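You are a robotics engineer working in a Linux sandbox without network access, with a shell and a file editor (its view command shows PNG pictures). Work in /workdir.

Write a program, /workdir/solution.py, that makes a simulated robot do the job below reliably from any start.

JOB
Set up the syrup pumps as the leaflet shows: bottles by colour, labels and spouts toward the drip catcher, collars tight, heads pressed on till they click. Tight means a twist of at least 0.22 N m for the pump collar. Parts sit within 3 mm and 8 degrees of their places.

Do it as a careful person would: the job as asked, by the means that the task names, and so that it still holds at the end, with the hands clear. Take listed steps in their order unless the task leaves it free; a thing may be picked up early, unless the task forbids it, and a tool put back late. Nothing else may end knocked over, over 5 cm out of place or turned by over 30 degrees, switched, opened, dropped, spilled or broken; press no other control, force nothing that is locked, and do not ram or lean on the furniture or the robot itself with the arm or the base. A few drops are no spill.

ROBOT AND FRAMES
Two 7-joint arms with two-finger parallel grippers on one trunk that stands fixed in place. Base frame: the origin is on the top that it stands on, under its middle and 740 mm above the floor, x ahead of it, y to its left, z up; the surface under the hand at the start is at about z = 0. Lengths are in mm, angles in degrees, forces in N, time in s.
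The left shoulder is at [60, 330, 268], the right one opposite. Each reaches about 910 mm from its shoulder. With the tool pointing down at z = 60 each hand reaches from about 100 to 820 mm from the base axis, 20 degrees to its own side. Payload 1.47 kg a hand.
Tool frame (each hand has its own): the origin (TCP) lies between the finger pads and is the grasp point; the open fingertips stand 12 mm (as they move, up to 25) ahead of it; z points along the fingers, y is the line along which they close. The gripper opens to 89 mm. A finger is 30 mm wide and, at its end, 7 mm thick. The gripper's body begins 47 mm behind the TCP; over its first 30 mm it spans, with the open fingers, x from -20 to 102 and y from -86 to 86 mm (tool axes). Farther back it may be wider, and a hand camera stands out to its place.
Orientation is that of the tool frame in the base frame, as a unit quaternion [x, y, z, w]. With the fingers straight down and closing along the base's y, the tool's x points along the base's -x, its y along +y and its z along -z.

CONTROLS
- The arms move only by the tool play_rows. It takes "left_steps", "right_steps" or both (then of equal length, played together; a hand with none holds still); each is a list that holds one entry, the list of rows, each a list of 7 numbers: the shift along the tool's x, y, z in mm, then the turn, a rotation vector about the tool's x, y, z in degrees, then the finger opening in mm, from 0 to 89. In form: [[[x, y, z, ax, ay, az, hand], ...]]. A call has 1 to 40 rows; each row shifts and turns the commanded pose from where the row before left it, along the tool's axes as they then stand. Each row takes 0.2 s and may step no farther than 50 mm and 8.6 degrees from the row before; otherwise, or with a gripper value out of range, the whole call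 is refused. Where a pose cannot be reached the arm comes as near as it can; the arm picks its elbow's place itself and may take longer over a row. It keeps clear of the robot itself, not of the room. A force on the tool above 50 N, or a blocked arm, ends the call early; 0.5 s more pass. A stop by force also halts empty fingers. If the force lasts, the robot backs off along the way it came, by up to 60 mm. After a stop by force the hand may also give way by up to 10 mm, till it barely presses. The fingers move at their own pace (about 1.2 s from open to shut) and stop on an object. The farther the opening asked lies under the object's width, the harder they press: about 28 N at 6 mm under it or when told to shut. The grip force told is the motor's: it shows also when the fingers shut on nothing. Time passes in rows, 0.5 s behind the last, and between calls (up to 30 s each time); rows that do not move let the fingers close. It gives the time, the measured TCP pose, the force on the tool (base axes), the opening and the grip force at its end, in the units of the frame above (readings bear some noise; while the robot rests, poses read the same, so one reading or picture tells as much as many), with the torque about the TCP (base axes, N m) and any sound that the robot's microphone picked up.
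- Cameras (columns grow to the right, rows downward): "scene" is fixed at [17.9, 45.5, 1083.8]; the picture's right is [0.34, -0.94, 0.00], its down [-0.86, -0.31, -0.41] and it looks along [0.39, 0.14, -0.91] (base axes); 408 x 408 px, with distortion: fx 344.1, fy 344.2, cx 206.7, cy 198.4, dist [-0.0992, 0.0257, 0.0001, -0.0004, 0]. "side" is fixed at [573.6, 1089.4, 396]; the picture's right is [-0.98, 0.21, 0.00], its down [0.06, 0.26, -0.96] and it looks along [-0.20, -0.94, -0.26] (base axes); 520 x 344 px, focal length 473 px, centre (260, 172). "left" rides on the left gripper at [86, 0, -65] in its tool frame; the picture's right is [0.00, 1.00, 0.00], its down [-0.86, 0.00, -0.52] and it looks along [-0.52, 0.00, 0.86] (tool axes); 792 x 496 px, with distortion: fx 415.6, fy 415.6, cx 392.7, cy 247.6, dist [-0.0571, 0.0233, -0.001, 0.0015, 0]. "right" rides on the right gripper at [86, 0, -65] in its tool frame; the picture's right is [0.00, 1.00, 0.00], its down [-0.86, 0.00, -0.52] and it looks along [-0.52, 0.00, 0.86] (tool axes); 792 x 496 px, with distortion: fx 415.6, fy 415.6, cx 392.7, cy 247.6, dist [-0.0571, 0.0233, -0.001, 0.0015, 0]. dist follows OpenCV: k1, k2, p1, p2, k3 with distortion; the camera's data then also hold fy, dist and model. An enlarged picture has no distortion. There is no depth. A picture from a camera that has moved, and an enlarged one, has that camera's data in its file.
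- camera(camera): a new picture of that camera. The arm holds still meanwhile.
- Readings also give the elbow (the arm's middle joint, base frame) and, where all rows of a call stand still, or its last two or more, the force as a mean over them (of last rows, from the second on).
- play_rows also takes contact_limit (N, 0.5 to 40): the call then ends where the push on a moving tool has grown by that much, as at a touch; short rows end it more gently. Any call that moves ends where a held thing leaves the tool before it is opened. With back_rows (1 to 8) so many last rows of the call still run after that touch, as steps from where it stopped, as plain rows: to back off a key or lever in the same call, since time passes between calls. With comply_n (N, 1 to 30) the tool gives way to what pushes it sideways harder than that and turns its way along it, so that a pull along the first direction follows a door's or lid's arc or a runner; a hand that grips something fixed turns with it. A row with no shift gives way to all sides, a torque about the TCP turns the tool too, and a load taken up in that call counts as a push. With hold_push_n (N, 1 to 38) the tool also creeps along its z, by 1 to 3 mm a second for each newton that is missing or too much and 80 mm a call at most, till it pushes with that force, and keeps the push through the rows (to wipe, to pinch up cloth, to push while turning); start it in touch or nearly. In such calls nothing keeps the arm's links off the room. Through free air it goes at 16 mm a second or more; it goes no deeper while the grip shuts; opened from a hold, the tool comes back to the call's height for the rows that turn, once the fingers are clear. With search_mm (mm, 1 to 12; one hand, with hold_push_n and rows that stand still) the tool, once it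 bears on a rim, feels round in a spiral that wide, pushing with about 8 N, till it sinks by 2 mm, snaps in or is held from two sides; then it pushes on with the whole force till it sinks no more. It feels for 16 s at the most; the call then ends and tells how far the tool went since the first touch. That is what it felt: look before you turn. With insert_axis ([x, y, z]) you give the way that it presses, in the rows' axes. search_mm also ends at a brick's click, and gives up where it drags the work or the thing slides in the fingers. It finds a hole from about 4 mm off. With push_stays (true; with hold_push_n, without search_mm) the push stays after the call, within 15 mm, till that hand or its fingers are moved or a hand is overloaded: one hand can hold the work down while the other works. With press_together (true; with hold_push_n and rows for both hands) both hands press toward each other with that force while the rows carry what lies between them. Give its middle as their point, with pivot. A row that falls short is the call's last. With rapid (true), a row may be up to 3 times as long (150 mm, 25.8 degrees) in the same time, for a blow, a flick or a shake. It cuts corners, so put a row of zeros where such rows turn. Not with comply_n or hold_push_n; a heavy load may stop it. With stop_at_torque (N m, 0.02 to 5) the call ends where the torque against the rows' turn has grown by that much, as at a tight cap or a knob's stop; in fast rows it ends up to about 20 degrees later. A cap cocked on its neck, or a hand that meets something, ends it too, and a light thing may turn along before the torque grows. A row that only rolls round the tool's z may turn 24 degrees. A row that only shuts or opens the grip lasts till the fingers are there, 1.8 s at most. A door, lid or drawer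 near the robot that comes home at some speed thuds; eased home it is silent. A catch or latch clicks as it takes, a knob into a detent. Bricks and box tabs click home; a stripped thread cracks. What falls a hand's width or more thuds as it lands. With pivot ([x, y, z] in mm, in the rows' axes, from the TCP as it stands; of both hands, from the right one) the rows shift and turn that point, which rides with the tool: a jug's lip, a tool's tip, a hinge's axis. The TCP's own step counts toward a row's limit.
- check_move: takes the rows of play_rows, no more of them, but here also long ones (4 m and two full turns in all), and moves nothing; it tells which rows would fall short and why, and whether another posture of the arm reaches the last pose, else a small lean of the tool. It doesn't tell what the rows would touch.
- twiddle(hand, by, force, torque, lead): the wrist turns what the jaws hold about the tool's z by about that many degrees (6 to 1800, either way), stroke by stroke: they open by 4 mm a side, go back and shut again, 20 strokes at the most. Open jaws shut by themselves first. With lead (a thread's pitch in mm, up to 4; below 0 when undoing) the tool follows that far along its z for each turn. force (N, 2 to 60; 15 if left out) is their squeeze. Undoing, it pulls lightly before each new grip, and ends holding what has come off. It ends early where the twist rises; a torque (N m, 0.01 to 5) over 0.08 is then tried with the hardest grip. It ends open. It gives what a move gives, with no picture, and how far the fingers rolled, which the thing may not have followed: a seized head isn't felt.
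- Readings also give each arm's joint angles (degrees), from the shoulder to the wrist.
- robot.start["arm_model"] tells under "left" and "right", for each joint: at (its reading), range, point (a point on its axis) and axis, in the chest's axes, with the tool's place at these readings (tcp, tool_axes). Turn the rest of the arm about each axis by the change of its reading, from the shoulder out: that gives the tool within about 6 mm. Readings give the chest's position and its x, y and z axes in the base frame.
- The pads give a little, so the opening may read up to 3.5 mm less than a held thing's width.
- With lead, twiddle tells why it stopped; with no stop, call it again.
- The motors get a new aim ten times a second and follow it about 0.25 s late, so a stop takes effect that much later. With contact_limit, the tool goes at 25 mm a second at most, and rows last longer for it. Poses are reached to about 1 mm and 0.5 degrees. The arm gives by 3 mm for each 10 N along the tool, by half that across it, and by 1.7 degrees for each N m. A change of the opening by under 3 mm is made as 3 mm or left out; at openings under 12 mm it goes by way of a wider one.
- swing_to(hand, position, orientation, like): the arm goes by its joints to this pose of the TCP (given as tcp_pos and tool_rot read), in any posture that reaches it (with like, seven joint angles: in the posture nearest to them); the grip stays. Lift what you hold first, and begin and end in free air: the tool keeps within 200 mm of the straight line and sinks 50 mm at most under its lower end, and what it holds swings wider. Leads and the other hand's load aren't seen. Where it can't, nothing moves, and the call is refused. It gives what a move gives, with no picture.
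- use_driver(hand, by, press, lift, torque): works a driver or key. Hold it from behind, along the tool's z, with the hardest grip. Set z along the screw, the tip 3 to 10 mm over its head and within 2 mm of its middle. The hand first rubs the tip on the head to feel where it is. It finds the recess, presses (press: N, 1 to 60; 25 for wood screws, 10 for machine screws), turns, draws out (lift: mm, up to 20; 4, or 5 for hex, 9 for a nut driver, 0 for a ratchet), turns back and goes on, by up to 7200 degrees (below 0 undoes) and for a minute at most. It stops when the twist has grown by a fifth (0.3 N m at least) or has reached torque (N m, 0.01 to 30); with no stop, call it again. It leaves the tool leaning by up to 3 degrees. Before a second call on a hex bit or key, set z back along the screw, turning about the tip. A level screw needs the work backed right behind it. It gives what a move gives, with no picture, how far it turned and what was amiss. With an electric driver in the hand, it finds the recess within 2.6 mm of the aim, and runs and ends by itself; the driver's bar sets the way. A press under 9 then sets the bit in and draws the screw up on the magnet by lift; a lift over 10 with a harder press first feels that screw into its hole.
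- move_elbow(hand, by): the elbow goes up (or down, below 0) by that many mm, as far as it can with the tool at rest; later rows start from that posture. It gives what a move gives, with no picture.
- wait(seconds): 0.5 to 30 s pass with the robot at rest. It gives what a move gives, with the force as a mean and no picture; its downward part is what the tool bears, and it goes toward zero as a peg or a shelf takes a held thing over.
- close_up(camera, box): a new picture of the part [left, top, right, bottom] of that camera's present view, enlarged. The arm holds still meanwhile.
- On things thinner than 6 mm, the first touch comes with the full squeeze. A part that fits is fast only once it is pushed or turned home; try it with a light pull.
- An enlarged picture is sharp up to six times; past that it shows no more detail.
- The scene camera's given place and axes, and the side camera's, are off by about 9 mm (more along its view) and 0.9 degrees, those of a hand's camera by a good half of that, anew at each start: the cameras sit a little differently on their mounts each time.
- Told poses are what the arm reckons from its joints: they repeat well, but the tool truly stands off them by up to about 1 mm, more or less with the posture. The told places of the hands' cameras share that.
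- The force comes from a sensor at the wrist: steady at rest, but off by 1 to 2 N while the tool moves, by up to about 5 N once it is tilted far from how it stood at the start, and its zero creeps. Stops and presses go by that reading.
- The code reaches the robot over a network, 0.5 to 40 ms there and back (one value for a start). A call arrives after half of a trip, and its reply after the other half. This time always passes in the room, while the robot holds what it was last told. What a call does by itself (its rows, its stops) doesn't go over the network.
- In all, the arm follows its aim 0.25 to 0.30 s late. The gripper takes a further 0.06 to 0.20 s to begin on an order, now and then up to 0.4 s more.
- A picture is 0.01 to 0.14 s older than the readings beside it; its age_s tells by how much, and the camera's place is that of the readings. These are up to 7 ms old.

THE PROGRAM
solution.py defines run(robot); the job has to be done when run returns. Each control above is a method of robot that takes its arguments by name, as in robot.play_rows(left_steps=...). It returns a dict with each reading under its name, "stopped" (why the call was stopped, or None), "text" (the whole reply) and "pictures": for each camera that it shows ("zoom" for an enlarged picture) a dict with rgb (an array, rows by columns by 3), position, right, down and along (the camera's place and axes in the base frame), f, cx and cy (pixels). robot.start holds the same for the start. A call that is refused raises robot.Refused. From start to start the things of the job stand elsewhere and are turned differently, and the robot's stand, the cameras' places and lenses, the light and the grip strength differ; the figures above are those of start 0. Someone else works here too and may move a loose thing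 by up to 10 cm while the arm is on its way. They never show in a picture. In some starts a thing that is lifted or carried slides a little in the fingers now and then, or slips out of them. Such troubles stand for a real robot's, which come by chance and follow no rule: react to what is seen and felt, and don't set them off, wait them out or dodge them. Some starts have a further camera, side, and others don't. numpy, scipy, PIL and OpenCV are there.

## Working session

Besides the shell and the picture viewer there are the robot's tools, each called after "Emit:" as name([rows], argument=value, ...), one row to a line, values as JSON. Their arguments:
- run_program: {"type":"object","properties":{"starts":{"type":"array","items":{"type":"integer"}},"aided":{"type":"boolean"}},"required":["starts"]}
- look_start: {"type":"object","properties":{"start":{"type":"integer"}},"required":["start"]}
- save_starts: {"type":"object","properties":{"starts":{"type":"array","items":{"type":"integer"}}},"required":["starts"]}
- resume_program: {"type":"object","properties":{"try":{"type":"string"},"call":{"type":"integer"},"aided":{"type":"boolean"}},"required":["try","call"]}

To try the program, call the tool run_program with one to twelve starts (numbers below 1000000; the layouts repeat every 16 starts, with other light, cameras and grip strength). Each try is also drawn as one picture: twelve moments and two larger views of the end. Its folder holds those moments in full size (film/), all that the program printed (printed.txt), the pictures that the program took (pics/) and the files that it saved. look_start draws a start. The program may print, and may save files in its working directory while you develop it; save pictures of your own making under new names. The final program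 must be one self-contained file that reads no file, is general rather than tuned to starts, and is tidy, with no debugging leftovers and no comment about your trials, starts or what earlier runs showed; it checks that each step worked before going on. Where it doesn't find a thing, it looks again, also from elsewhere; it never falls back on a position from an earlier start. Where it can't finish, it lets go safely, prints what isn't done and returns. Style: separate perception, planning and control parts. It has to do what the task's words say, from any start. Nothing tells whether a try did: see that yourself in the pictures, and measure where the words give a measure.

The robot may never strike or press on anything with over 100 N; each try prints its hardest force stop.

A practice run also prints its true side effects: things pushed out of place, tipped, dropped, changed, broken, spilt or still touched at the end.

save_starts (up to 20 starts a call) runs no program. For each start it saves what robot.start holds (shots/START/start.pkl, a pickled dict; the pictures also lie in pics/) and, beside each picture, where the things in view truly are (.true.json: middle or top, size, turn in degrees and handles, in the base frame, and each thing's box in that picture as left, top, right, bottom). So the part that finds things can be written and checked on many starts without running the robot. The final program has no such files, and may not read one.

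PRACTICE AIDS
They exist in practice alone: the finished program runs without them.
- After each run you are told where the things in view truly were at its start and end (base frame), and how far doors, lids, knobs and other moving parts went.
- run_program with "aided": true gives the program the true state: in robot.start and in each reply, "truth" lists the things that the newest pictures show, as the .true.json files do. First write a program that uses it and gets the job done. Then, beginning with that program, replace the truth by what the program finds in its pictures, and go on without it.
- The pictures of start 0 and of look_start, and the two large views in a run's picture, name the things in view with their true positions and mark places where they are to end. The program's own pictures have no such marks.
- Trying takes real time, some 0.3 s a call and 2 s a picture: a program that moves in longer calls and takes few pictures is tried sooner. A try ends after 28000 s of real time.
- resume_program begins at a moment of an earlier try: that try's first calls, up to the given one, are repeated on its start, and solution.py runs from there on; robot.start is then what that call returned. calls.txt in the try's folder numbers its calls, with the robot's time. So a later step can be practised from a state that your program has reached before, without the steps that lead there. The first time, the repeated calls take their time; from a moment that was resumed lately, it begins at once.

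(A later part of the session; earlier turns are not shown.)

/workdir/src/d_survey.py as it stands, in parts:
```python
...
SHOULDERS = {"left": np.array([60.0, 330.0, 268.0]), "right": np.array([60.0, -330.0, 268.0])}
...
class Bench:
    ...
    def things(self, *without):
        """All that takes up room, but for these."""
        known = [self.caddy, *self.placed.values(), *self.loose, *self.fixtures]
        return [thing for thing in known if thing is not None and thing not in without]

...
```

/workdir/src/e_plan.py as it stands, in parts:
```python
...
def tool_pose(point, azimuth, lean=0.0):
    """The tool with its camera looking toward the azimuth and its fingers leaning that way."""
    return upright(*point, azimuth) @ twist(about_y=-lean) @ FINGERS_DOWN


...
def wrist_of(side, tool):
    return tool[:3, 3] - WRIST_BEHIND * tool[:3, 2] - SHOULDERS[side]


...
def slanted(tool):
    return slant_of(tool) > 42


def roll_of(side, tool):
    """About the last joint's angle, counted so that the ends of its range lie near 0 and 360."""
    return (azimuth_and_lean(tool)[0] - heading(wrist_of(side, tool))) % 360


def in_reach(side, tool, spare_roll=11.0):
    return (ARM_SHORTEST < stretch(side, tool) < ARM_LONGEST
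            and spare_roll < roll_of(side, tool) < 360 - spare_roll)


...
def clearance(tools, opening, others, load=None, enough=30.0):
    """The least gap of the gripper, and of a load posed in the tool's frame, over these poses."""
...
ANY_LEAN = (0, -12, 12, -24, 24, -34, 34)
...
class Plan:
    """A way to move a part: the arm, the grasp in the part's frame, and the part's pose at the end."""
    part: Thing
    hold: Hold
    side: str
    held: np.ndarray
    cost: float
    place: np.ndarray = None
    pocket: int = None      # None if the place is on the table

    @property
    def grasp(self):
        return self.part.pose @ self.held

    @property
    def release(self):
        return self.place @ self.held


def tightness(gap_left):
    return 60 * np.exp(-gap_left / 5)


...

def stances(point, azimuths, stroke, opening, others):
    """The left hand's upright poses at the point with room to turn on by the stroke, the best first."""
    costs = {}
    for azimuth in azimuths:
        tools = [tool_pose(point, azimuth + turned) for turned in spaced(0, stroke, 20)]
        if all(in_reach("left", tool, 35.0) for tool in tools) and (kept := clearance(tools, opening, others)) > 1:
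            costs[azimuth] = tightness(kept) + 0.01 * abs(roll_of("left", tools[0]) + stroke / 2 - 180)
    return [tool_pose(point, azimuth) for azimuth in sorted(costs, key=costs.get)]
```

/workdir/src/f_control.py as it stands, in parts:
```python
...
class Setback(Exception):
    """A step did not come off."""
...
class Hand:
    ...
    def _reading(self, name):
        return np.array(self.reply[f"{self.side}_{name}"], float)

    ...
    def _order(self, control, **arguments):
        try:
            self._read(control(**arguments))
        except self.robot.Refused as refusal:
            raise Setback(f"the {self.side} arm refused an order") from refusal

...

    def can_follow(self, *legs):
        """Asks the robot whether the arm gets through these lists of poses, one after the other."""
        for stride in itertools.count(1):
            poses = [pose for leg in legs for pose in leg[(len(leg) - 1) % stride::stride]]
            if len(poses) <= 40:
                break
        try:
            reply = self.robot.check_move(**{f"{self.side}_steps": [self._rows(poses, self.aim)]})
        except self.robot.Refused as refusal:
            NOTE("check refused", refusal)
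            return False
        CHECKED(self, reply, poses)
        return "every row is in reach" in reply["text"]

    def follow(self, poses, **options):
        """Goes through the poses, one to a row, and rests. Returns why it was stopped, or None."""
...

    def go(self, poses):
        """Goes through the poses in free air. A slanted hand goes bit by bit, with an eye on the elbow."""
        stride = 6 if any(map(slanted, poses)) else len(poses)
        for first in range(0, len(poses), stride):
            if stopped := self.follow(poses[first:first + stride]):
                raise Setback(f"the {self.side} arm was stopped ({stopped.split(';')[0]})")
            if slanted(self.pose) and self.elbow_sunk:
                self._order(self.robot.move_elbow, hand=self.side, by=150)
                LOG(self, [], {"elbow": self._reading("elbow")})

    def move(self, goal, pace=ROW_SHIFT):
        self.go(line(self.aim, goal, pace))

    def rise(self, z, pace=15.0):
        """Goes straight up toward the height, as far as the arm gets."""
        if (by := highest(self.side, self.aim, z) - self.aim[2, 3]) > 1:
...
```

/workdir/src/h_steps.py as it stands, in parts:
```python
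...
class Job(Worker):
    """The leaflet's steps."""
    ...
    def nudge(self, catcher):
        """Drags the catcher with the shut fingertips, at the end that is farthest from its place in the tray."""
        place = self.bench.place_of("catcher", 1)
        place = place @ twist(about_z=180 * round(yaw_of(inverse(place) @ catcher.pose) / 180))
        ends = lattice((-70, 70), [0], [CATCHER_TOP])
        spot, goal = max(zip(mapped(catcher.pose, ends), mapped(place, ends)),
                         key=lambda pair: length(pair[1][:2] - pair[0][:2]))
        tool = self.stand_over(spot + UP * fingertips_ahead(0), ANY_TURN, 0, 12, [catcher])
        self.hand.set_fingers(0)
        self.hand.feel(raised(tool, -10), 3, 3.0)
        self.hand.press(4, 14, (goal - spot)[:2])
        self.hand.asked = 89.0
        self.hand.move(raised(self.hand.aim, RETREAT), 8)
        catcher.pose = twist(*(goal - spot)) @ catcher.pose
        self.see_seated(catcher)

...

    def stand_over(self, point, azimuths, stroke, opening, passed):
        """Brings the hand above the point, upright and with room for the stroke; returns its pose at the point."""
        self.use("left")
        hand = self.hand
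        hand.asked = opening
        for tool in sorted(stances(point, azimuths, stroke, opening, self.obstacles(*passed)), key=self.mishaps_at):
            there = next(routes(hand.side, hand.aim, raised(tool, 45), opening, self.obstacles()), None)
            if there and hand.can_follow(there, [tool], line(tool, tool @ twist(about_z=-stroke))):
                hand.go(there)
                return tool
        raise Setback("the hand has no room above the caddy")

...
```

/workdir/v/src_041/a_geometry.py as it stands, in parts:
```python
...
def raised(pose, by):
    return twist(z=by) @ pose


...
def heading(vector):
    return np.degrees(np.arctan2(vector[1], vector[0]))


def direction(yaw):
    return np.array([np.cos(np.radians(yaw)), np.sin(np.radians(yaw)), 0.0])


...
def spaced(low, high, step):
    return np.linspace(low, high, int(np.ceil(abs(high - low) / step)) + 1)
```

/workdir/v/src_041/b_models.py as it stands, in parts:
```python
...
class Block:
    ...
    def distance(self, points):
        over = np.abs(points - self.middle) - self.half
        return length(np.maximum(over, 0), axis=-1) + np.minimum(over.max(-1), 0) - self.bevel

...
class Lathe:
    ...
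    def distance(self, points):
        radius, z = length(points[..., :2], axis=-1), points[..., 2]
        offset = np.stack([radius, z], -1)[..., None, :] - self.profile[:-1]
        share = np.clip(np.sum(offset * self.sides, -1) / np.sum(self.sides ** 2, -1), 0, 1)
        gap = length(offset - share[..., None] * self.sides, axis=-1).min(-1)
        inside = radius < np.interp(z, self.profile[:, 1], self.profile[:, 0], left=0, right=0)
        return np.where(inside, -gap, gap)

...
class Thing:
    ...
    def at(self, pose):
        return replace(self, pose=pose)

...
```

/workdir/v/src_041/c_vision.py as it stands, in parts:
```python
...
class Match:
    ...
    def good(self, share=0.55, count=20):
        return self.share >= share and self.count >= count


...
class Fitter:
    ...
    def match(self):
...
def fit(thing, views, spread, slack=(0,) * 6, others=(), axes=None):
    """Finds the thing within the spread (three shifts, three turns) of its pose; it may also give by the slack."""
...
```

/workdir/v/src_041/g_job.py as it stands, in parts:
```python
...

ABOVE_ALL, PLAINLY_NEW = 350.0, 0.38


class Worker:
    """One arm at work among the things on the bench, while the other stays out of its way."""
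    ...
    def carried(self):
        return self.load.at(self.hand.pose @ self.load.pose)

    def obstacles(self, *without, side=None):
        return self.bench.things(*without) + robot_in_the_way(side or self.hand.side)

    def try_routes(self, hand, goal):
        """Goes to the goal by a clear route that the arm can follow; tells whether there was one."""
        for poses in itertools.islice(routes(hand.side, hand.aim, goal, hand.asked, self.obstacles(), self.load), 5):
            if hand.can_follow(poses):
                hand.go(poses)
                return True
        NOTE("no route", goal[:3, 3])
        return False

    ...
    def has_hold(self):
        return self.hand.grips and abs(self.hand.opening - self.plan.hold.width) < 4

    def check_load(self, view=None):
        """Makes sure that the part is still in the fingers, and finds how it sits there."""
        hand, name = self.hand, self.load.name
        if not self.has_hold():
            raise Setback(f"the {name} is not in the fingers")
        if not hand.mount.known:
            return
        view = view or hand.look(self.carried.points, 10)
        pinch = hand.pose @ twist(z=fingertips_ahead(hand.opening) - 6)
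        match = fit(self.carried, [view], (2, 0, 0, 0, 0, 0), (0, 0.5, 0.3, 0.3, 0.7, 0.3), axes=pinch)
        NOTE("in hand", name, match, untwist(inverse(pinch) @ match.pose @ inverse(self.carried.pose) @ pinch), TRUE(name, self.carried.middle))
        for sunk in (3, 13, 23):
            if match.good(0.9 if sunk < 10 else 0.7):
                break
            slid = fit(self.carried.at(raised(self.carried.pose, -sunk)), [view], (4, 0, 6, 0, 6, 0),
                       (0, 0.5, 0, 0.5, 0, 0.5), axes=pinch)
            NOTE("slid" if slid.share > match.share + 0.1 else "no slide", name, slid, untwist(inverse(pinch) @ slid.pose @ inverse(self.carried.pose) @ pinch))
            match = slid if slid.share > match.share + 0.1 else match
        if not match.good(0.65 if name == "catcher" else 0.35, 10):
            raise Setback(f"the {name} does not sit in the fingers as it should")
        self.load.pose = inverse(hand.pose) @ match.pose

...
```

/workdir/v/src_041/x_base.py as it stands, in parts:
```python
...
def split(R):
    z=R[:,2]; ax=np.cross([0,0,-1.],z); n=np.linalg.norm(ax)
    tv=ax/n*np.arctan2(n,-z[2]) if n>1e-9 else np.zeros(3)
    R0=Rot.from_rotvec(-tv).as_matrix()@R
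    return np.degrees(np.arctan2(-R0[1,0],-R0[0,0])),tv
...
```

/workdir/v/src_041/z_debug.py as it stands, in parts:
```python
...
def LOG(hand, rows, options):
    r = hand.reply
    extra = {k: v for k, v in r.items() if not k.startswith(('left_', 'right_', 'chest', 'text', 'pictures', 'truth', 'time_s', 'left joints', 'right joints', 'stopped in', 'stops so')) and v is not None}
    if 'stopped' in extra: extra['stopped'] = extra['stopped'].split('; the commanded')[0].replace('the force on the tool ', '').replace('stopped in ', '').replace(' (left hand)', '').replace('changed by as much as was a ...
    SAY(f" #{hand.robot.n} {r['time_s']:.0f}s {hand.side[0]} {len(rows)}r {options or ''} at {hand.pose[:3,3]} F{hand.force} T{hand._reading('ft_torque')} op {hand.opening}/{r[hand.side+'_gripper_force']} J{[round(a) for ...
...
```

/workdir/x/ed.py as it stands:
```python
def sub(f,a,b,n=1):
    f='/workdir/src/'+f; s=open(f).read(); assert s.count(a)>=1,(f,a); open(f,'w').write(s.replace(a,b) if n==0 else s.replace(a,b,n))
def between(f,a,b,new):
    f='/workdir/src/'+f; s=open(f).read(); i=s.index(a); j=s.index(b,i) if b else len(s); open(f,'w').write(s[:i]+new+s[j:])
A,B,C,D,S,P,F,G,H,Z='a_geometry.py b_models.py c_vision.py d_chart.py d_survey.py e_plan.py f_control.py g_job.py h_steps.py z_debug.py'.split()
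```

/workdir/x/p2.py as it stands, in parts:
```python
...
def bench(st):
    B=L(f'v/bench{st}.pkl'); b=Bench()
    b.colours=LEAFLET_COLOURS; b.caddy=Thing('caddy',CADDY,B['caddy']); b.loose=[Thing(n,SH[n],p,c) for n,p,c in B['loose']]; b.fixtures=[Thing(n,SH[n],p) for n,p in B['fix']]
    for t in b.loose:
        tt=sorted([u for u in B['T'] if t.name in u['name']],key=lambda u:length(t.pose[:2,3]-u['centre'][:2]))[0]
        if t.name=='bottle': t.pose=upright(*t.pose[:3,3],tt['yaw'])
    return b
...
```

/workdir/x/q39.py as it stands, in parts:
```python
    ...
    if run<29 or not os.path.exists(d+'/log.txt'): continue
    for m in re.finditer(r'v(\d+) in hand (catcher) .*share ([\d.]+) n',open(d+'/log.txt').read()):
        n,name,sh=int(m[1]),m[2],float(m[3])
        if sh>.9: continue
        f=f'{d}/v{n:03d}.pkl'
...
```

```bash
cd /workdir/x; sed -e 's/(catcher) /(\\w+) /' -e 's/if sh>.9: continue/if sh>.7 or name=="catcher" or run<33: continue/' q39.py > q40.py; OMP_NUM_THREADS=1 timeout 570 python3 q40.py 2>&1 | python3 -c "
import sys
n=0
for l in sys.stdin:
    n+=1
    p=l.split('|')
    if len(p)<3 or p[1][4:].strip()!=p[2][4:].strip(): print(l.rstrip()[:260])
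print(n)"
```

```text
34 72 596 head 0.69 slant 0 | old 0.90 [195. 486. 130.] tilt 0/0 [ 1.   0.9 -0.9 -0.  -0.4 -1.4] | new 0.90 [195. 485. 131.] tilt 1/0 [ 0.2  0.9 -0.4 -0.1 -0.6 -1.3]
34 73 413 head 0.59 slant 0 | old 0.43 [2. 1. 1.] tilt 0/0 [-0.   0.5 -0.  -0.  -0.   0.1] | new 0.64 [2. 1. 1.] tilt 0/0 [-0.1  0.9 -0.1 -0.1 -0.   0.5]
34 76 156 bottle 0.69 slant 24 | old 0.61 [ -1.  -2. -28.] tilt 1/1 [ 1.3 -0.7  1.7  0.2 -1.2 -0.3] | new 0.67 [ -1.  -2. -30.] tilt 1/1 [ 0.1 -0.8 -0.1  0.1 -0.7 -0.3]
34 76 535 head 0.45 slant 1 | old 0.55 [-0. -1. -0.] tilt 6/3 [ 0.7 -0.4  0.2  0.2  6.5 -0. ] | new 0.75 [ 1. -1. -0.] tilt 2/3 [-0.4 -0.9  1.2 -0.3  2.7 -0. ]
34 77 467 head 0.67 slant 24 | old 0.64 [270. 143. 135.] tilt 0/0 [-0.8  0.6 -0.   0.  -0.4 -0.2] | new 0.75 [269. 143. 135.] tilt 1/0 [-0.3  0.7 -0.4  0.  -1.1 -0.4]
34 78 472 head 0.61 slant 0 | old 0.42 [ 1. -2.  1.] tilt 0/0 [-0.8 -0.3  0.  -0.1  0.4  0.1] | new 0.53 [-0. -2. -0.] tilt 2/0 [ 0.1 -0.7 -0.3 -0.1  2.2  0.1]
39 89 351 collar 0.5 slant 30 | old 0.76 [-0.  1. -1.] tilt 180/180 [ 1.8 -0.5 -2.5 -0.   0.   0. ] | new 0.83 [-1.  0. -0.] tilt 179/180 [ 1.2 -0.5 -1.6 -0.   0.7  0. ]
39 94 578 collar 0.54 slant 19 | old 0.90 [ 1. -2.  0.] tilt 134/134 [-1.3 -1.2 -0.6  0.1  4.1  0.1] | new 0.90 [ 1. -2.  0.] tilt 134/134 [-1.2 -1.1 -0.7  0.   4.1  0.1]
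40 101 865 head 0.58 slant 0 | old 0.71 [ -11. -161. -201.] tilt 3/0 [ 0.2 -0.8  0.9 -0.1  2.6  0. ] | new 0.71 [ -11. -161. -201.] tilt 3/0 [ 0.3 -0.8  0.9 -0.1  2.6  0. ]
40 99 1042 head 0.66 slant 12 | old 0.63 [ 79.  35. -31.] tilt 0/0 [-1.1 -0.3 -0.1  0.1 -0.3  0.2] | new 0.74 [ 79.  34. -32.] tilt 1/0 [-0.3 -0.4 -0.7 -0.2 -0.7  0.7]
43 121 382 body 0.64 slant 36 | old 0.58 [-0. -1.  4.] tilt 83/84 [-2.5  1.7  1.3 -0.   1.1  0. ] | new 0.58 [-1.  1.  2.] tilt 82/84 [-0.7  0.1 -0.5 -0.   2.3 -0. ]
43 121 825 head 0.62 slant 0 | old 0.64 [ 2. -1.  1.] tilt 0/0 [-0.4  0.8 -0.1 -0.   0.5  0. ] | new 0.75 [ 2.  0. -1.] tilt 0/0 [ 0.4  0.8 -1.2 -0.  -0.1  0.2]
43 125 375 body 0.67 slant 5 | old 0.73 [ 0. -0.  3.] tilt 85/85 [-0.7 -0.1  2.4  0.  -0.7  0. ] | new 0.75 [-1. -1.  2.] tilt 85/85 [ 0.7 -0.2  1.1  0.  -0.3  0. ]
63
```

```bash
cd /workdir; sed -n '60,100p' runs/043_start120/log.txt | cut -c1-250; echo; sed -n '84,98p' runs/043_start98/log.txt | cut -c1-250
```

```text
  v85 plan <catcher [ 326. -113.    0.] 45> left t0 l0 [-70.   0.  32.] 1 15.23
 #87 137s l 40r  at [ 276.6 -162.8  106.9] F[ 0.  -0.3 -0.5] T[ 0.05 -0.01  0.  ] op 66.1/0.0 J[31, 26, 39, 110, -21, 51, -54] 
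  v88 sight catcher [[ 326.62 -112.61    0.  ] yaw 45.07 tilt 0.0 share 0.72 n 220] [ 1.01 -0.39  0.    0.   -0.    0.02]
 #89 138s l 2r  at [ 277.2 -163.    86.9] F[-0.1 -0.1 -0.3] T[ 0.02 -0.01  0.01] op 66.1/0.0 J[32, 28, 38, 110, -23, 48, -53] 
 #90 142s l 14r {'contact_limit': 6} at [ 276.6 -162.7   32.2] F[-0.3 -0.1 -0.4] T[ 0.01 -0.05  0.01] op 66.1/0.0 J[35, 34, 34, 111, -28, 42, -50] 
 #91 143s l 1r  at [ 277.7 -162.6   32.4] F[ 0.1 -0.3  0. ] T[0.02 0.02 0.03] op 49.9/24.0 J[35, 34, 34, 111, -28, 42, -50] 
 #92 144s l 4r  at [ 277.2 -162.3   72.6] F[-0.1 -0.4 -2. ] T[-0.03  0.07  0.  ] op 49.9/24.0 J[33, 30, 37, 111, -24, 47, -53] 
  v93 in hand catcher [[ 326.55 -112.63   41.52] yaw 44.95 tilt 0.8 share 0.83 n 103] [-0.29  0.46 -0.37 -0.01 -0.88  0.09] (((325.00 -113.00 48.00) -135.00 0 (40.00 57.00)))
  v93 slid catcher [[ 325.46 -113.84   41.91] yaw 45.21 tilt 0.2 share 1.00 n 103] [ 1.07  0.06 -1.86  0.03  0.02 -0.17]
 #95 151s l 27r  at [366.5 261.1  70.7] F[-0.2 -0.5 -1.8] T[-0.05 -0.09  0.01] op 49.9/23.6 J[-3, -13, 17, 160, 6, 33, -48] 
  v96 in hand catcher [[328.58 317.64  40.76] yaw 123.95 tilt 0.5 share 0.99 n 105] [ 0.05 -0.03  0.02  0.    0.03  0.01] (((328.00 318.00 48.00) -56.00 0 (38.00 57.00)))
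  v96 sight station [[359.71 339.4    0.  ] yaw -55.90 tilt 0.0 share 0.61 n 105] [0.73 0.27 0.   0.   0.   0.05]
  v96 sight caddy [[359.71 339.4    0.  ] yaw -55.90 tilt 0.0 share 0.61 n 105] [0. 0. 0. 0. 0. 0.]
 #97 152s l 3r  at [365.1 261.4  55.3] F[ 0.5 -0.1 -2. ] T[-0.08  0.01  0.02] op 49.9/24.4 J[-7, -12, 24, 164, -6, 23, -34] 
 #98 154s l 6r  at [364.3 261.1  46. ] F[ 0.3 -0.2 -2.1] T[-0.06 -0.03  0.02] op 49.9/23.8 J[-9, -10, 25, 164, -8, 20, -32] 
 #99 156s l 5r  at [364.7 258.4  45. ] F[-1.   2.2 -1.1] T[-0.07  0.01 -0.02] op 49.9/24.0 J[-9, -10, 26, 164, -9, 21, -31] 
 #100 157s l 3r  at [364.4 259.1  44.5] F[ 0.4  0.  -1.9] T[-0.09 -0.01  0.01] op 49.9/24.5 J[-8, -10, 25, 165, -7, 19, -33] {'stopped': 'row 3: passed its limit at 50 N (the readings are from after the stop)'}
  v100 SETBACK the left arm was stopped (stopped in row 3 (left hand): the force on the tool passed its limit at 50 N (the readings are from after the stop))
 #101 158s l 3r  at [364.2 259.   72. ] F[ 0.2  0.  -2. ] T[-0.08 -0.03  0.  ] op 49.9/23.7 J[-4, -17, 22, 165, -1, 26, -38] 
 #103 164s l 27r  at [ 277.8 -161.3   69.5] F[ 0.  -0.4 -1.9] T[-0.03  0.07  0.  ] op 49.9/23.6 J[31, 31, 39, 111, -27, 47, -51] 
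 #104 166s l 9r {'contact_limit': 4} at [ 277.9 -161.6   36.6] F[ 0.  -0.1 -1.7] T[-0.05  0.08  0.01] op 49.9/24.3 J[33, 35, 36, 111, -30, 44, -49] 
 #105 168s l 3r {'contact_limit': 4} at [ 278.1 -162.3   32.2] F[-0.2  0.3  0.4] T[0.12 0.01 0.06] op 49.9/24.1 J[33, 35, 36, 111, -30, 43, -48] {'stopped': 'row 3: touch'}
 #106 169s l 1r  at [ 278.1 -161.2   32.4] F[-0.2 -0.1 -0.5] T[ 0.02 -0.03  0.01] op 54.5/0.1 J[33, 35, 36, 111, -30, 43, -48] 
 #107 170s l 6r  at [ 277.5 -161.8   92.6] F[ 0.  -0.3 -0.6] T[0.04 0.   0.  ] op 54.5/0.0 J[30, 28, 40, 110, -24, 50, -52] 
 #108 174s l 13r  at [ 277.6 -160.7  260.6] F[-0.2 -0.2 -0.3] T[ 0.02 -0.04  0.  ] op 54.5/0.0 J[26, 16, 47, 97, -13, 72, -60] 
 #110 181s l 35r  at [530.4 288.9 349.3] F[-0.1 -0.3  0. ] T[ 0.03 -0.02  0.01] op 88.4/0.1 J[0, -4, 3, 102, 4, 79, 132] 
 #113 184s l 12r  at [488.5 528.3 349.5] F[ 0.2 -0.2 -0.3] T[0.02 0.02 0.01] op 88.4/0.0 J[-14, -4, -12, 103, 3, 78, 133] 
 #116 187s l 12r  at [331.2 715.7 349.8] F[-0.2 -0.1 -0.2] T[ 0.02 -0.03  0.01] op 88.4/0.0 J[-29, -5, -26, 102, 2, 78, 134] 
 #119 190s l 9r  at [376.4 679.4 349.3] F[ 0.4 -0.3 -0.4] T[0.04 0.06 0.01] op 88.4/0.2 J[-21, 0, -18, 99, -18, 85, 101] 
 #122 192s l 7r  at [460.1 578.8 349.7] F[ 0.7  0.  -0.5] T[0.02 0.12 0.05] op 88.4/0.1 J[-13, 0, -10, 98, -18, 85, 101] 
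 #125 194s l 7r  at [513.  459.6 350. ] F[ 0.4 -0.1 -0.6] T[0.03 0.07 0.03] op 88.4/0.0 J[-5, 0, -2, 99, -18, 85, 101] 
 #128 196s l 7r  at [530.1 330.5 350.2] F[ 0.8 -0.1 -0.7] T[0.05 0.11 0.05] op 88.4/0.1 J[3, 0, 6, 99, -18, 85, 101] 
 #131 198s l 7r  at [512.4 201.  350.2] F[ 0.6  0.1 -0.8] T[0.02 0.07 0.04] op 88.4/0.1 J[11, 0, 14, 98, -18, 85, 101] 
 #134 200s l 7r  at [458.5  80.4 350.4] F[ 0.7  0.1 -0.5] T[0.   0.08 0.03] op 88.4/0.0 J[19, -1, 22, 99, -18, 85, 101] 
 #137 202s l 7r  at [374.3 -19.2 350.1] F[ 0.4  0.2 -0.6] T[-0.02  0.03  0.02] op 88.4/0.1 J[27, -1, 30, 99, -17, 85, 101] 
 #140 204s l 7r  at [266.1 -92.4 349.8] F[ 0.4  0.  -0.6] T[0.01 0.03 0.02] op 88.4/0.1 J[35, 0, 38, 98, -18, 85, 101] 
  v141 no route [ 141.61 -132.86  350.  ]
 #143 210s l 27r  at [111.9  35.2 350. ] F[-0.5 -0.5  0.2] T[ 0.06 -0.09 -0.01] op 88.4/0.1 J[64, -33, 1, 128, 18, 90, -106] 
 #146 212s l 8r  at [261.  107.2 350.8] F[-0.7 -0.5  0.2] T[ 0.07 -0.11  0.01] op 88.4/0.0 J[49, -34, -11, 128, 12, 88, -99] 
 #149 214s l 8r  at [349.2 247.4 350.5] F[-1.2 -0.1  0.3] T[ 0.01 -0.17  0.06] op 88.4/0.0 J[32, -36, -21, 128, 6, 87, -91] 
 #152 217s l 8r  at [348.8 413.6 350.5] F[-0.9 -0.2  0.5] T[ 0.05 -0.13  0.05] op 88.4/0.0 J[15, -41, -31, 128, -1, 86, -84] 

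  v108 in hand catcher [[550.07 415.86  36.97] yaw 90.04 tilt 0.1 share 0.98 n 220] [-0.41 -0.15 -0.27 -0.11  0.04 -0.22] (((550.00 416.00 45.00) -90.00 0 (36.00 53.00)))
 #110 193s l 23r  at [228.9 325.5  73.1] F[ 0.2  0.1 -1.9] T[ 0.07 -0.03  0.  ] op 50.2/24.9 J[-27, -31, 12, 172, 24, 60, 23] 
  v111 in hand catcher [[186.6  262.33  40.24] yaw 57.08 tilt 0.2 share 0.26 n 220] [-0.24  0.07  0.01 -0.05  0.19 -0.1 ] (((187.00 262.00 44.00) -123.00 3 (29.00 58.00)))
  v111 slid catcher [[191.28 270.04  36.79] yaw 56.96 tilt 2.7 share 0.84 n 220] [ 7.12 -0.06 -3.18  0.05  2.91 -0.03]
  v111 sight station [[219.52 242.08   0.  ] yaw -122.86 tilt 0.0 share 0.75 n 154] [-1.47 -0.03  0.    0.    0.    0.24]
  v111 sight caddy [[219.52 242.08   0.  ] yaw -122.86 tilt 0.0 share 0.75 n 154] [-0.  0.  0.  0.  0.  0.]
 #112 195s l 3r  at [223.7 324.3  60.5] F[ 0.1  0.3 -2. ] T[ 0.04 -0.03  0.01] op 50.2/24.5 J[-27, -32, 6, 176, 28, 57, 12] 
 #113 196s l 6r  at [224.3 324.4  51.8] F[0.4 0.4 0. ] T[-0.15  0.17 -0.03] op 50.2/25.0 J[-27, -28, 6, 176, 29, 54, 11] 
 #114 198s l 5r  at [221.5 322.9  51.7] F[ 1.1 -0.1  0.1] T[-0.18  0.18  0.11] op 50.2/24.9 J[-27, -29, 6, 177, 29, 54, 11] 
 #115 200s l 6r  at [221.7 323.2  47.2] F[ 0.3  0.2 -1.6] T[-0.03  0.02  0.03] op 50.2/24.8 J[-26, -27, 5, 176, 30, 53, 10] 
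 #116 201s l 3r  at [222.3 323.6  47. ] F[ 3.1 -3.4 -1.1] T[-0.08 -0.07  0.03] op 50.2/25.0 J[-26, -26, 5, 176, 30, 53, 10] 
 #117 203s l 1r  at [222.3 323.5  46.8] F[ 0.2  0.1 -0.6] T[-0.06  0.04 -0.01] op 54.3/0.2 J[-26, -26, 5, 176, 30, 53, 10] 
 #118 205s l 6r  at [230.2 351.4  99.2] F[ 0.3  0.  -0.4] T[-0.03  0.04 -0.01] op 54.3/0.0 J[-32, -34, 2, 170, 21, 67, 12] 
  v119 sight catcher [[187.22 262.69  14.13] yaw 56.95 tilt 0.0 share 0.65 n 220] [-0.21  0.82  6.13  0.    0.   -0.19]
  v119 placed catcher (((183.00 257.00 20.00) -123.00 2 (8.00 31.00)))
```

```bash
cd /workdir/x; cat > e50.py <<'EOF'
from ed import *
# 1 elbow guard
between(F,'    @property\n    def elbow_sunk','    def can_follow','''    def forearm_nears(self, things):
        """Whether the elbow has swung down to one side so far that the forearm comes near the things."""
        elbow, wrist = self._reading("elbow") - SHOULDERS[self.side], wrist_of(self.side, self.pose)
        forearm = np.linspace(elbow, wrist, 12) + SHOULDERS[self.side]
        return (elbow[2] < 160 and abs(elbow @ direction(heading(wrist) + 90)) > 120
                and any(thing.distance(forearm).min() < 130 for thing in things))

''')
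between(F,'    def go(self, poses):','    def move(self','''    def go(self, poses):
        """Goes through the poses in free air."""
        if stopped := self.follow(poses):
            raise Setback(f"the {self.side} arm was stopped ({stopped.split(';')[0]})")

    def go_among(self, poses, things):
        """Goes through the poses; with a slanted hand bit by bit, to lift the elbow where it sinks toward the things."""
        stride = 6 if any(map(slanted, poses)) else len(poses)
        for first in range(0, len(poses), stride):
            self.go(poses[first:first + stride])
            if slanted(self.pose) and self.forearm_nears(things):
                self._order(self.robot.move_elbow, hand=self.side, by=150)
                LOG(self, [], {"elbow": self._reading("elbow")})

''')
sub(G,'''            if hand.can_follow(poses):
                hand.go(poses)
''','''            if hand.can_follow(poses):
                hand.go_among(poses, self.bench.things())
''')
# 2
sub(G,'self.hand.grips and abs(self.hand.opening - self.plan.hold.width) < 4','self.hand.grips and -4 < self.hand.opening - self.plan.hold.width < 2')
# 3
sub(G,'''        for sunk in (3, 13, 23):
            if match.good(0.9 if sunk < 10 else 0.7):
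                break
            slid = fit(self.carried.at(raised(self.carried.pose, -sunk)), [view], (4, 0, 6, 0, 6, 0),
                       (0, 0.5, 0, 0.5, 0, 0.5), axes=pinch)
''','''        for sunk, spread in SLIDES:
            if match.good(0.9 if sunk < 10 else 0.7):
                break
            slid = fit(self.carried.at(raised(self.carried.pose, -sunk)), [view], spread, (0, 0.5) * 3, axes=pinch)
''')
sub(G,'ABOVE_ALL, PLAINLY_NEW = 350.0, 0.38\n','''ABOVE_ALL, PLAINLY_NEW = 350.0, 0.38
# How a load may have given between the pads: it has only swung, or sunk by about so much. Each with its spread.
SLIDES = ((0, (1, 0, 1, 0, 6, 0)), *((sunk, (4, 0, 6, 0, 6, 0)) for sunk in (3, 13, 23)))
''')
# 4
between(P,'def stances(',None,'''def stances(point, azimuths, leans, stroke, opening, others):
    """The left hand's poses at the point with room to turn on by the stroke, the best first."""
    costs = {}
    for azimuth, lean in itertools.product(azimuths, leans):
        tools = [tool_pose(point, azimuth + turned, lean) for turned in spaced(0, stroke, 20)]
        if all(in_reach("left", tool, 35.0) for tool in tools) and (kept := clearance(tools, opening, others)) > 1:
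            costs[azimuth, lean] = (tightness(kept) + abs(lean)
                                    + 0.01 * abs(roll_of("left", tools[0]) + stroke / 2 - 180))
    return [tool_pose(point, *attitude) for attitude in sorted(costs, key=costs.get)]
''')
sub(H,'''    def stand_over(self, point, azimuths, stroke, opening, passed):
        """Brings the hand above the point, upright and with room for the stroke; returns its pose at the point."""''','''    def stand_over(self, point, azimuths, stroke, opening, passed, leans=(0,)):
        """Brings the hand above the point, with room for the stroke; returns its pose at the point."""''')
sub(H,'''        for tool in sorted(stances(point, azimuths, stroke, opening, self.obstacles(*passed)), key=self.mishaps_at):
''','''        tools = stances(point, azimuths, leans, stroke, opening, self.obstacles(*passed))
        for tool in sorted(tools, key=self.mishaps_at):
''')
sub(H,'ANY_TURN, 0, 12, [catcher])','ANY_TURN, 0, 12, [catcher], ANY_LEAN)')
EOF
python3 e50.py; cd ..; ls runs/043_start98 | grep -E "state|calls"; sed -n '/def note_seated/,/def [a-z_]*(self/p;/def pocket_under/,/def [a-z_]*(self/p' src/d_survey.py; sed -n '100,130p' runs/043_start98/log.txt | grep -v "^ #" | cut -c1-250; grep -n "checkpoint" runs/043_start98/log.txt; cat build.py
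```

```text
calls.txt
state079.pkl
state099.pkl
state119.pkl
state172.pkl
state234.pkl
state296.pkl
state358.pkl
state420.pkl
state482.pkl
    def pocket_under(self, part):
        """The open pocket in or over which a loose part stands, or None."""
        return next((pocket for pocket in self.open_pockets(part.name)
                     if part.standing and apart(part.pose, self.place_of(part.name, pocket)) < 20), None)

    def sits(self, part, pocket):
    def note_seated(self):
        """Counts the loose parts that sit on their seats as placed."""
        for part in list(self.loose):
            if (pocket := self.pocket_under(part)) is not None and self.sits(part, pocket):
                self.loose.remove(part)
                rest = raised(self.place_of(part.name, pocket), UNFASTENED.get(part.name, 0.0))
                self.placed[part.name, pocket] = part.at(upright(*rest[:3, 3], yaw_of(part.pose)))

    def move_station(self, pose):
  v119 step ((put in (catcher 1)))
  v119 SETBACK the hand has no room above the caddy
  v153 no route [ 141.61 -132.86  350.  ]
  v156 no route [ 141.61 -132.86  350.  ]
  v172 station [[217.36 241.05   0.  ] yaw -123.08 tilt 0.0 share 0.68 n 1132]
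  v172 bodies (0.71 0.71 0.66)
  v172 novelties ()
  v172 stock (<bottleorange [391. 135.  -0.] -131> <bottlered [380. 425.  -0.] -164> <bottlegreen [287. 499.  -0.] -95> <head [ 167. -118.    0.] -129> <head [ 127. -156.    0.] -39> <head [266. -84.   0.] -111> <collar [  56. -113.    0.] 0> <collar
  == checkpoint 172
  v172 step ((put in (catcher 1)))
  v172 SETBACK the hand has no room above the caddy
56:  == checkpoint 79
75:  == checkpoint 99
99:  == checkpoint 119
128:  == checkpoint 172
164:  == checkpoint 234
200:  == checkpoint 296
236:  == checkpoint 358
272:  == checkpoint 420
308:  == checkpoint 482
"build.py [dev main.py [state.pkl]] : concatenates src into solution.py; without arguments the debug hooks are stripped"
import sys,glob,re,base64
parts=[open(f).read().rstrip('\n')+'\n' for f in sorted(glob.glob('/workdir/src/[a-h]_*.py'))]
text=''.join(parts)
if len(sys.argv)>1:
    text+=open('/workdir/src/z_debug.py').read()
    st=[a for a in sys.argv[2:] if a.endswith('.pkl')]
    text+='\nSTATE=%r\n'%(open(st[0],'rb').read() if st else None)
    text+=''.join(open(a).read() for a in sys.argv[2:] if a.endswith('.py'))
else:
    text=''.join(l for l in text.splitlines(True) if not re.match(r'\s*(LOG|KEEP|NOTE|CHECKPOINT|CHECKED)\(',l))
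open('/workdir/solution.py','w').write(text)
compile(text,'solution.py','exec'); print(len(text.splitlines()),'lines')
```

```bash
cd /workdir; cat src/z_debug.py | cut -c1-220; sed -n '/    def sits/,/    def note_seated/p' src/d_survey.py; sed -n '119,121p' runs/043_start98/calls.txt | cut -c1-200; grep "v172 stock" runs/043_start98/log.txt | grep -o "<catcher[^>]*>"
```

```text
import pickle, time, traceback, copy
np.set_printoptions(precision=2, suppress=True, linewidth=200)
_log = open('log.txt', 'w', buffering=1)
def SAY(*a): print(*a, file=_log)
class Counting:
    "numbers the calls as calls.txt does"
    def __init__(s, robot, n=0): s._r, s.n, s.truth = robot, n, {}
    def __getattr__(s, name):
        a = getattr(s._r, name)
        if name in ('start', 'Refused'): return a
        def call(**kw):
            s.n += 1
            r = a(**kw); s.last = r
            return r
        return call
def LOG(hand, rows, options):
    r = hand.reply
    extra = {k: v for k, v in r.items() if not k.startswith(('left_', 'right_', 'chest', 'text', 'pictures', 'truth', 'time_s', 'left joints', 'right joints', 'stopped in', 'stops so')) and v is not None}
    if 'stopped' in extra: extra['stopped'] = extra['stopped'].split('; the commanded')[0].replace('the force on the tool ', '').replace('stopped in ', '').replace(' (left hand)', '').replace('changed by as much as was a
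    SAY(f" #{hand.robot.n} {r['time_s']:.0f}s {hand.side[0]} {len(rows)}r {options or ''} at {hand.pose[:3,3]} F{hand.force} T{hand._reading('ft_torque')} op {hand.opening}/{r[hand.side+'_gripper_force']} J{[round(a) for
def CHECKED(hand, reply, poses):
    if 'every row is in reach' not in reply['text']:
        import re; m = re.search(r'row (\d+)', reply['text'])
        NOTE('cannot', len(poses), poses[min(int(m[1]), len(poses)) - 1][:3, 3].round() if m else '', reply['text'][:400].replace('\n', ' '))
def KEEP(hand, picture):
    tool = camera_pose(picture) @ inverse(hand.camera)
    p = {k: v for k, v in picture.items() if k != 'rgb'}
    p.update(truth=hand.robot.last.get('truth'), reading=hand.pose, load=_JOB[0].load and (_JOB[0].load.name, _JOB[0].load.pose.copy()))
    p.update(png=cv2.imencode('.png', picture['rgb'])[1], hand=hand.side, tool=tool, mount=hand.mount.error.copy(), opening=hand.opening)
    pickle.dump(p, open(f'v{hand.robot.n:03d}.pkl', 'wb'))
def _txt(a):
    if isinstance(a, Match): return f'[{a.pose[:3,3]} yaw {yaw_of(a.pose):.2f} tilt {tilt_of(a.pose):.1f} share {a.share:.2f} n {a.count}]'
    if isinstance(a, Thing): return f'<{a.name}{a.colour} {a.pose[:3,3].round(0)} {yaw_of(a.pose):.0f}' + ('>' if a.standing else f' tilt {tilt_of(a.pose):.0f} ax {heading(a.pose[:3,2]):.0f}>')
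    if isinstance(a, float): return f'{a:.2f}'
    if isinstance(a, (list, tuple)): return '(' + ' '.join(map(_txt, a)) + ')'
    return str(a)
_ROBOT, _JOB = [None], [None]
def NOTE(*a): SAY(f'  v{_ROBOT[0].n}', *map(_txt, a))
def TRUE(name, near=None):
    T = [(t['centre'], t['yaw'], t['tilt'], t['foot_top_z']) for t in _ROBOT[0].last.get('truth', []) if name in t['name']]
    return T if near is None else sorted(T, key=lambda t: length(np.array(t[0][:2]) - near[:2]))[:1]
SHAPES = dict(caddy=CADDY, catcher=CATCHER, bottle=BOTTLE, body=BODY, collar=COLLAR, spring=SPRING, head=HEAD, rack=RACK, wall=WALL, leaflet=LEAFLET, jar=JAR)
KEEP_VIEWS = False
_HOLDS = [*HOLDS.values(), *FALLEN_HOLDS.values(), *sum(SHIFTING_HOLDS.values(), [])]
def _plain(o, memo):
    if isinstance(o, Shape):
        for k, v in SHAPES.items():
            if o is v: return ('@shape', k)
        o.__dict__.pop('skin', None)
    if isinstance(o, Counting): return ('@robot',)
    if isinstance(o, Hold): return ('@hold', _HOLDS.index(o))
    if isinstance(o, View): return ('@view', {**_plain(o.__dict__, memo), 'tones': 0, 'jpg': cv2.imencode('.jpg', o.rgb, [1, 97])[1] if KEEP_VIEWS else None})
    if isinstance(o, collections.deque): return ('@deque',)
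    if isinstance(o, (list, tuple)): return type(o)(_plain(x, memo) for x in o)
    if isinstance(o, dict): return {k: _plain(v, memo) for k, v in o.items() if k not in ('pictures', 'truth', 'text', 'rgb')}
    if globals().get(type(o).__name__) is type(o) and hasattr(o, '__dict__'):
        if id(o) in memo: return ('@ref', id(o))
        memo.add(id(o)); return ('@obj', type(o).__name__, _plain(o.__dict__, memo), id(o))
    return o
def _rich(o, memo):
    tag = o[0] if isinstance(o, tuple) and len(o) and isinstance(o[0], str) else ''
    if tag == '@shape': return SHAPES[o[1]]
    if tag == '@robot': return _ROBOT[0]
    if tag == '@hold': return _HOLDS[o[1]]
    if tag == '@view':
        x = object.__new__(View); x.__dict__.update(_rich(o[1], memo)); del x.__dict__['tones']
        x.rgb = np.zeros((496, 792, 3), np.uint8) if x.jpg is None else cv2.imdecode(x.jpg, 1); return x
    if tag == '@deque': return collections.deque(maxlen=200)
    if tag == '@ref': return memo[o[1]]
    if tag == '@obj':
        x = memo[o[3]] = object.__new__(globals()[o[1]]); x.__dict__.update(_rich(o[2], memo)); return x
    if isinstance(o, (list, tuple)): return type(o)(_rich(x, memo) for x in o)
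    if isinstance(o, dict): return {k: _rich(v, memo) for k, v in o.items()}
    return o
def CHECKPOINT(job, *extra):
    n = _ROBOT[0].n
    pickle.dump(_plain(dict(n=n, job=job, extra=extra), set()), open(f'state{n:03d}.pkl', 'wb'))
    SAY('  == checkpoint', n)
def begin(robot):
    _ROBOT[0] = robot = Counting(robot); robot.last = robot.start
    if STATE is None: return Job(robot), None
    st = _rich(pickle.loads(STATE), {}); robot.n = st['n']; job = st['job']
    for h in (job.hand, job.idle): h.lens['rgb'] = np.zeros((496, 792, 3), np.uint8)
    for k, v in Job(robot).__dict__.items() if 'left' in robot.start.get('pictures', {}) and 'right' in robot.start.get('pictures', {}) else (): job.__dict__.setdefault(k, v)
    return job, st['extra']
def script(job, extra):
    if extra is None: job.make_room()
    job.work(extra is not None)
    job.travel(home(job.hand.side))
def run(robot):
    job, extra = begin(robot); _JOB[0] = job
    try:
        script(job, extra)
        NOTE('END', job.steps_left()[:2], len(job.steps_left()))
    except Exception:
        SAY(traceback.format_exc()); raise
def HELD(plan): return f't{azimuth_and_lean(plan.held)[0]:.0f} l{slant_of(plan.held):.0f} {plan.held[:3,3].round()}' + ('' if plan.part.standing else f' pick s{slant_of(plan.grasp):.0f} r{roll_of(plan.side, plan.grasp):.
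    def sits(self, part, pocket):
        """Whether a part that stands over the pocket is the right one, and is down on its seat."""
        offset = inverse(self.place_of(part.name, pocket)) @ part.pose
        if part.name == "bottle" and not (part.colour == self.colours[pocket] and part.label_turns == (0,)
                                          and abs(yaw_of(offset)) < 8):
            return False
        return length(offset[:2, 3]) < 5 and -3 < offset[2, 3] < UNFASTENED.get(part.name, 0.0) + 2.7

    def note_seated(self):
119 204.6 s close_up
120 207.9 s play_rows
121 207.9 s check_move
<catcher [183. 256.  14.] 56>
```

```bash
cd /workdir; cat > x/t34.py <<'EOF'

_sl = Job.steps_left
Job.steps_left = lambda s: [x for x in _sl(s) if x[1][0] == 'catcher']
MOST_EFFORTS = 6
EOF
python3 build.py dev x/t34.py runs/043_start98/state119.pkl
```

```text
2914 lines
```

Emit:
resume_program(try="043_start98", call=119, aided=true)

```text
start 98: the program ran to its end; ended at 241 s after 16 calls; force stops 0; side effects: none; picture: runs/044_start98/film.png
truly, at the start (base frame, mm): syrup caddy middle [219.0, 241.0, 17.0], turned -123.0 degrees; drip catcher middle [255.0, -184.0, 9.0], turned -135.0 degrees; syrup bottle middle [380.0, 426.0, 64.0], turned -163.0 degrees; pump body middle [690.0, 282.0, 99.0], turned -149.0 degrees; pump spring middle [397.0, 0.0, 12.0], turned -7.0 degrees; syrup bottle middle [288.0, 499.0, 64.0], turned -95.0 degrees; pump body middle [634.0, 249.0, 99.0], turned -149.0 degrees; pump spring middle [129.0, 70.0, 12.0], turned -123.0 degrees; syrup bottle middle [393.0, 135.0, 64.0], turned -131.0 degrees; pump body middle [578.0, 216.0, 99.0], turned -149.0 degrees; pump spring middle [317.0, 16.0, 12.0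], turned 115.0 degrees; pump collar middle [345.0, 67.0, 10.0], turned 28.0 degrees; pump collar middle [103.0, 7.0, 10.0], turned 37.0 degrees; pump collar middle [58.0, -113.0, 10.0], turned -155.0 degrees; pump head middle [249.0, -76.0, 14.0], turned -112.0 degrees; pump head middle [154.0, -106.0, 14.0], turned -130.0 degrees
truly, at the end (base frame, mm): syrup caddy middle [219.0, 241.0, 17.0], turned -123.0 degrees; drip catcher middle [185.0, 256.0, 20.0], turned -123.0 degrees; syrup bottle middle [380.0, 426.0, 64.0], turned -163.0 degrees; pump body middle [690.0, 282.0, 99.0], turned -149.0 degrees; pump spring middle [397.0, 0.0, 12.0], turned -7.0 degrees; syrup bottle middle [288.0, 499.0, 64.0], turned -95.0 degrees; pump body middle [634.0, 249.0, 99.0], turned -149.0 degrees; pump spring middle [129.0, 70.0, 12.0], turned -123.0 degrees; syrup bottle middle [393.0, 135.0, 64.0], turned -131.0 degrees; pump body middle [578.0, 216.0, 99.0], turned -149.0 degrees; pump spring middle [317.0, 16.0, 12.0], turned 115.0 degrees; pump collar middle [345.0, 67.0, 10.0], turned 28.0 degrees; pump collar middle [103.0, 7.0, 10.0], turned 37.0 degrees; pump collar middle [58.0, -113.0, 10.0], turned -155.0 degrees; pump head middle [249.0, -76.0, 14.0], turned -112.0 degrees; pump head middle [154.0, -106.0, 14.0], turned -130.0 degrees
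```

```bash
cd /workdir; cut -c1-250 runs/044_start98/log.txt
```

```text
  == checkpoint 119
  v119 step ((put in (catcher 1)))
 #121 208s l 11r  at [224.9 321.   99.6] F[ 0.2 -0.1 -0.4] T[0.02 0.04 0.01] op 11.8/0.1 J[-10, -47, 15, 174, 12, 64, -7] 
 #122 208s l 1r  at [224.9 321.1  99.5] F[ 0.2  0.1 -0.4] T[-0.01  0.05  0.01] op 0.0/22.5 J[-10, -47, 15, 174, 12, 64, -7] 
 #123 213s l 19r {'contact_limit': 3} at [225.1 321.1  52.6] F[0.1 0.1 0.1] T[-0.02  0.01  0.02] op 0.0/22.8 J[-10, -36, 17, 178, 14, 50, -7] {'stopped': 'row 18: touch'}
 #124 216s l 14r {'hold_push_n': 4, 'insert_axis': [0.21088067761059004, -0.00042430719841164997, 0.9775117184841826]} at [225.7 320.   52.5] F[-1.4  0.3  3.9] T[-0.04  0.02  0.02] op 0.0/23.3 J[-9, -35, 17, 178, 14, 50, -7] 
 #125 218s l 9r  at [225.2 319.6 111.1] F[ 0.2 -0.1 -0.6] T[0.02 0.05 0.01] op 88.5/0.1 J[-9, -49, 14, 173, 11, 68, -7] 
  v126 sight catcher [[183.87 257.75  11.16] yaw 55.92 tilt 0.0 share 0.58 n 219] [-4.88  1.02  3.16  0.   -0.   -1.04]
  v126 placed catcher (((184.00 256.00 20.00) -123.00 2 (8.00 31.00)))
  == checkpoint 126
  v126 step ((put in (catcher 1)))
 #128 222s l 11r  at [143.7 199.2  96.6] F[ 0.  -0.1 -0.3] T[0.02 0.02 0.02] op 12.2/0.0 J[31, -54, 33, 175, 26, 70, -23] 
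 #129 223s l 1r  at [143.9 199.5  96.6] F[ 0.  -0.2 -0.3] T[0.05 0.   0.  ] op 0.0/22.4 J[31, -55, 33, 175, 26, 70, -23] 
 #130 227s l 19r {'contact_limit': 3} at [144.1 199.6  56.7] F[-0.3  0.4  1.2] T[0.   0.05 0.01] op 0.0/22.1 J[37, -42, 29, 179, 23, 55, -18] {'stopped': 'row 16: touch'}
 #131 230s l 14r {'hold_push_n': 4, 'insert_axis': [0.21297863926030866, -0.0009911943892390307, 0.9770563529052508]} at [148.1 201.2  56.9] F[-1.1 -0.5  2.8] T[-0.12  0.04  0.02] op 0.0/22.5 J[36, -42, 29, 179, 23, 55, -19] 
 #132 232s l 9r  at [147.7 202.3 115.4] F[-0.1  0.2 -0.3] T[-0.03  0.    0.01] op 88.9/0.1 J[36, -56, 24, 174, 18, 72, -20] 
  v133 sight catcher [[189.3  258.17   7.75] yaw 55.99 tilt 0.0 share 0.57 n 220] [-1.51 -2.19 -0.25  0.    0.    0.07]
  v133 placed catcher (((185.00 256.00 20.00) -123.00 2 (8.00 31.00)))
 #135 241s l 37r  at [367.2 587.8 399.1] F[ 0.1 -0.3 -0.2] T[0.04 0.02 0.01] op 88.9/0.1 J[-25, -14, -12, 103, -3, 91, 3] 
  v135 END () 0
```

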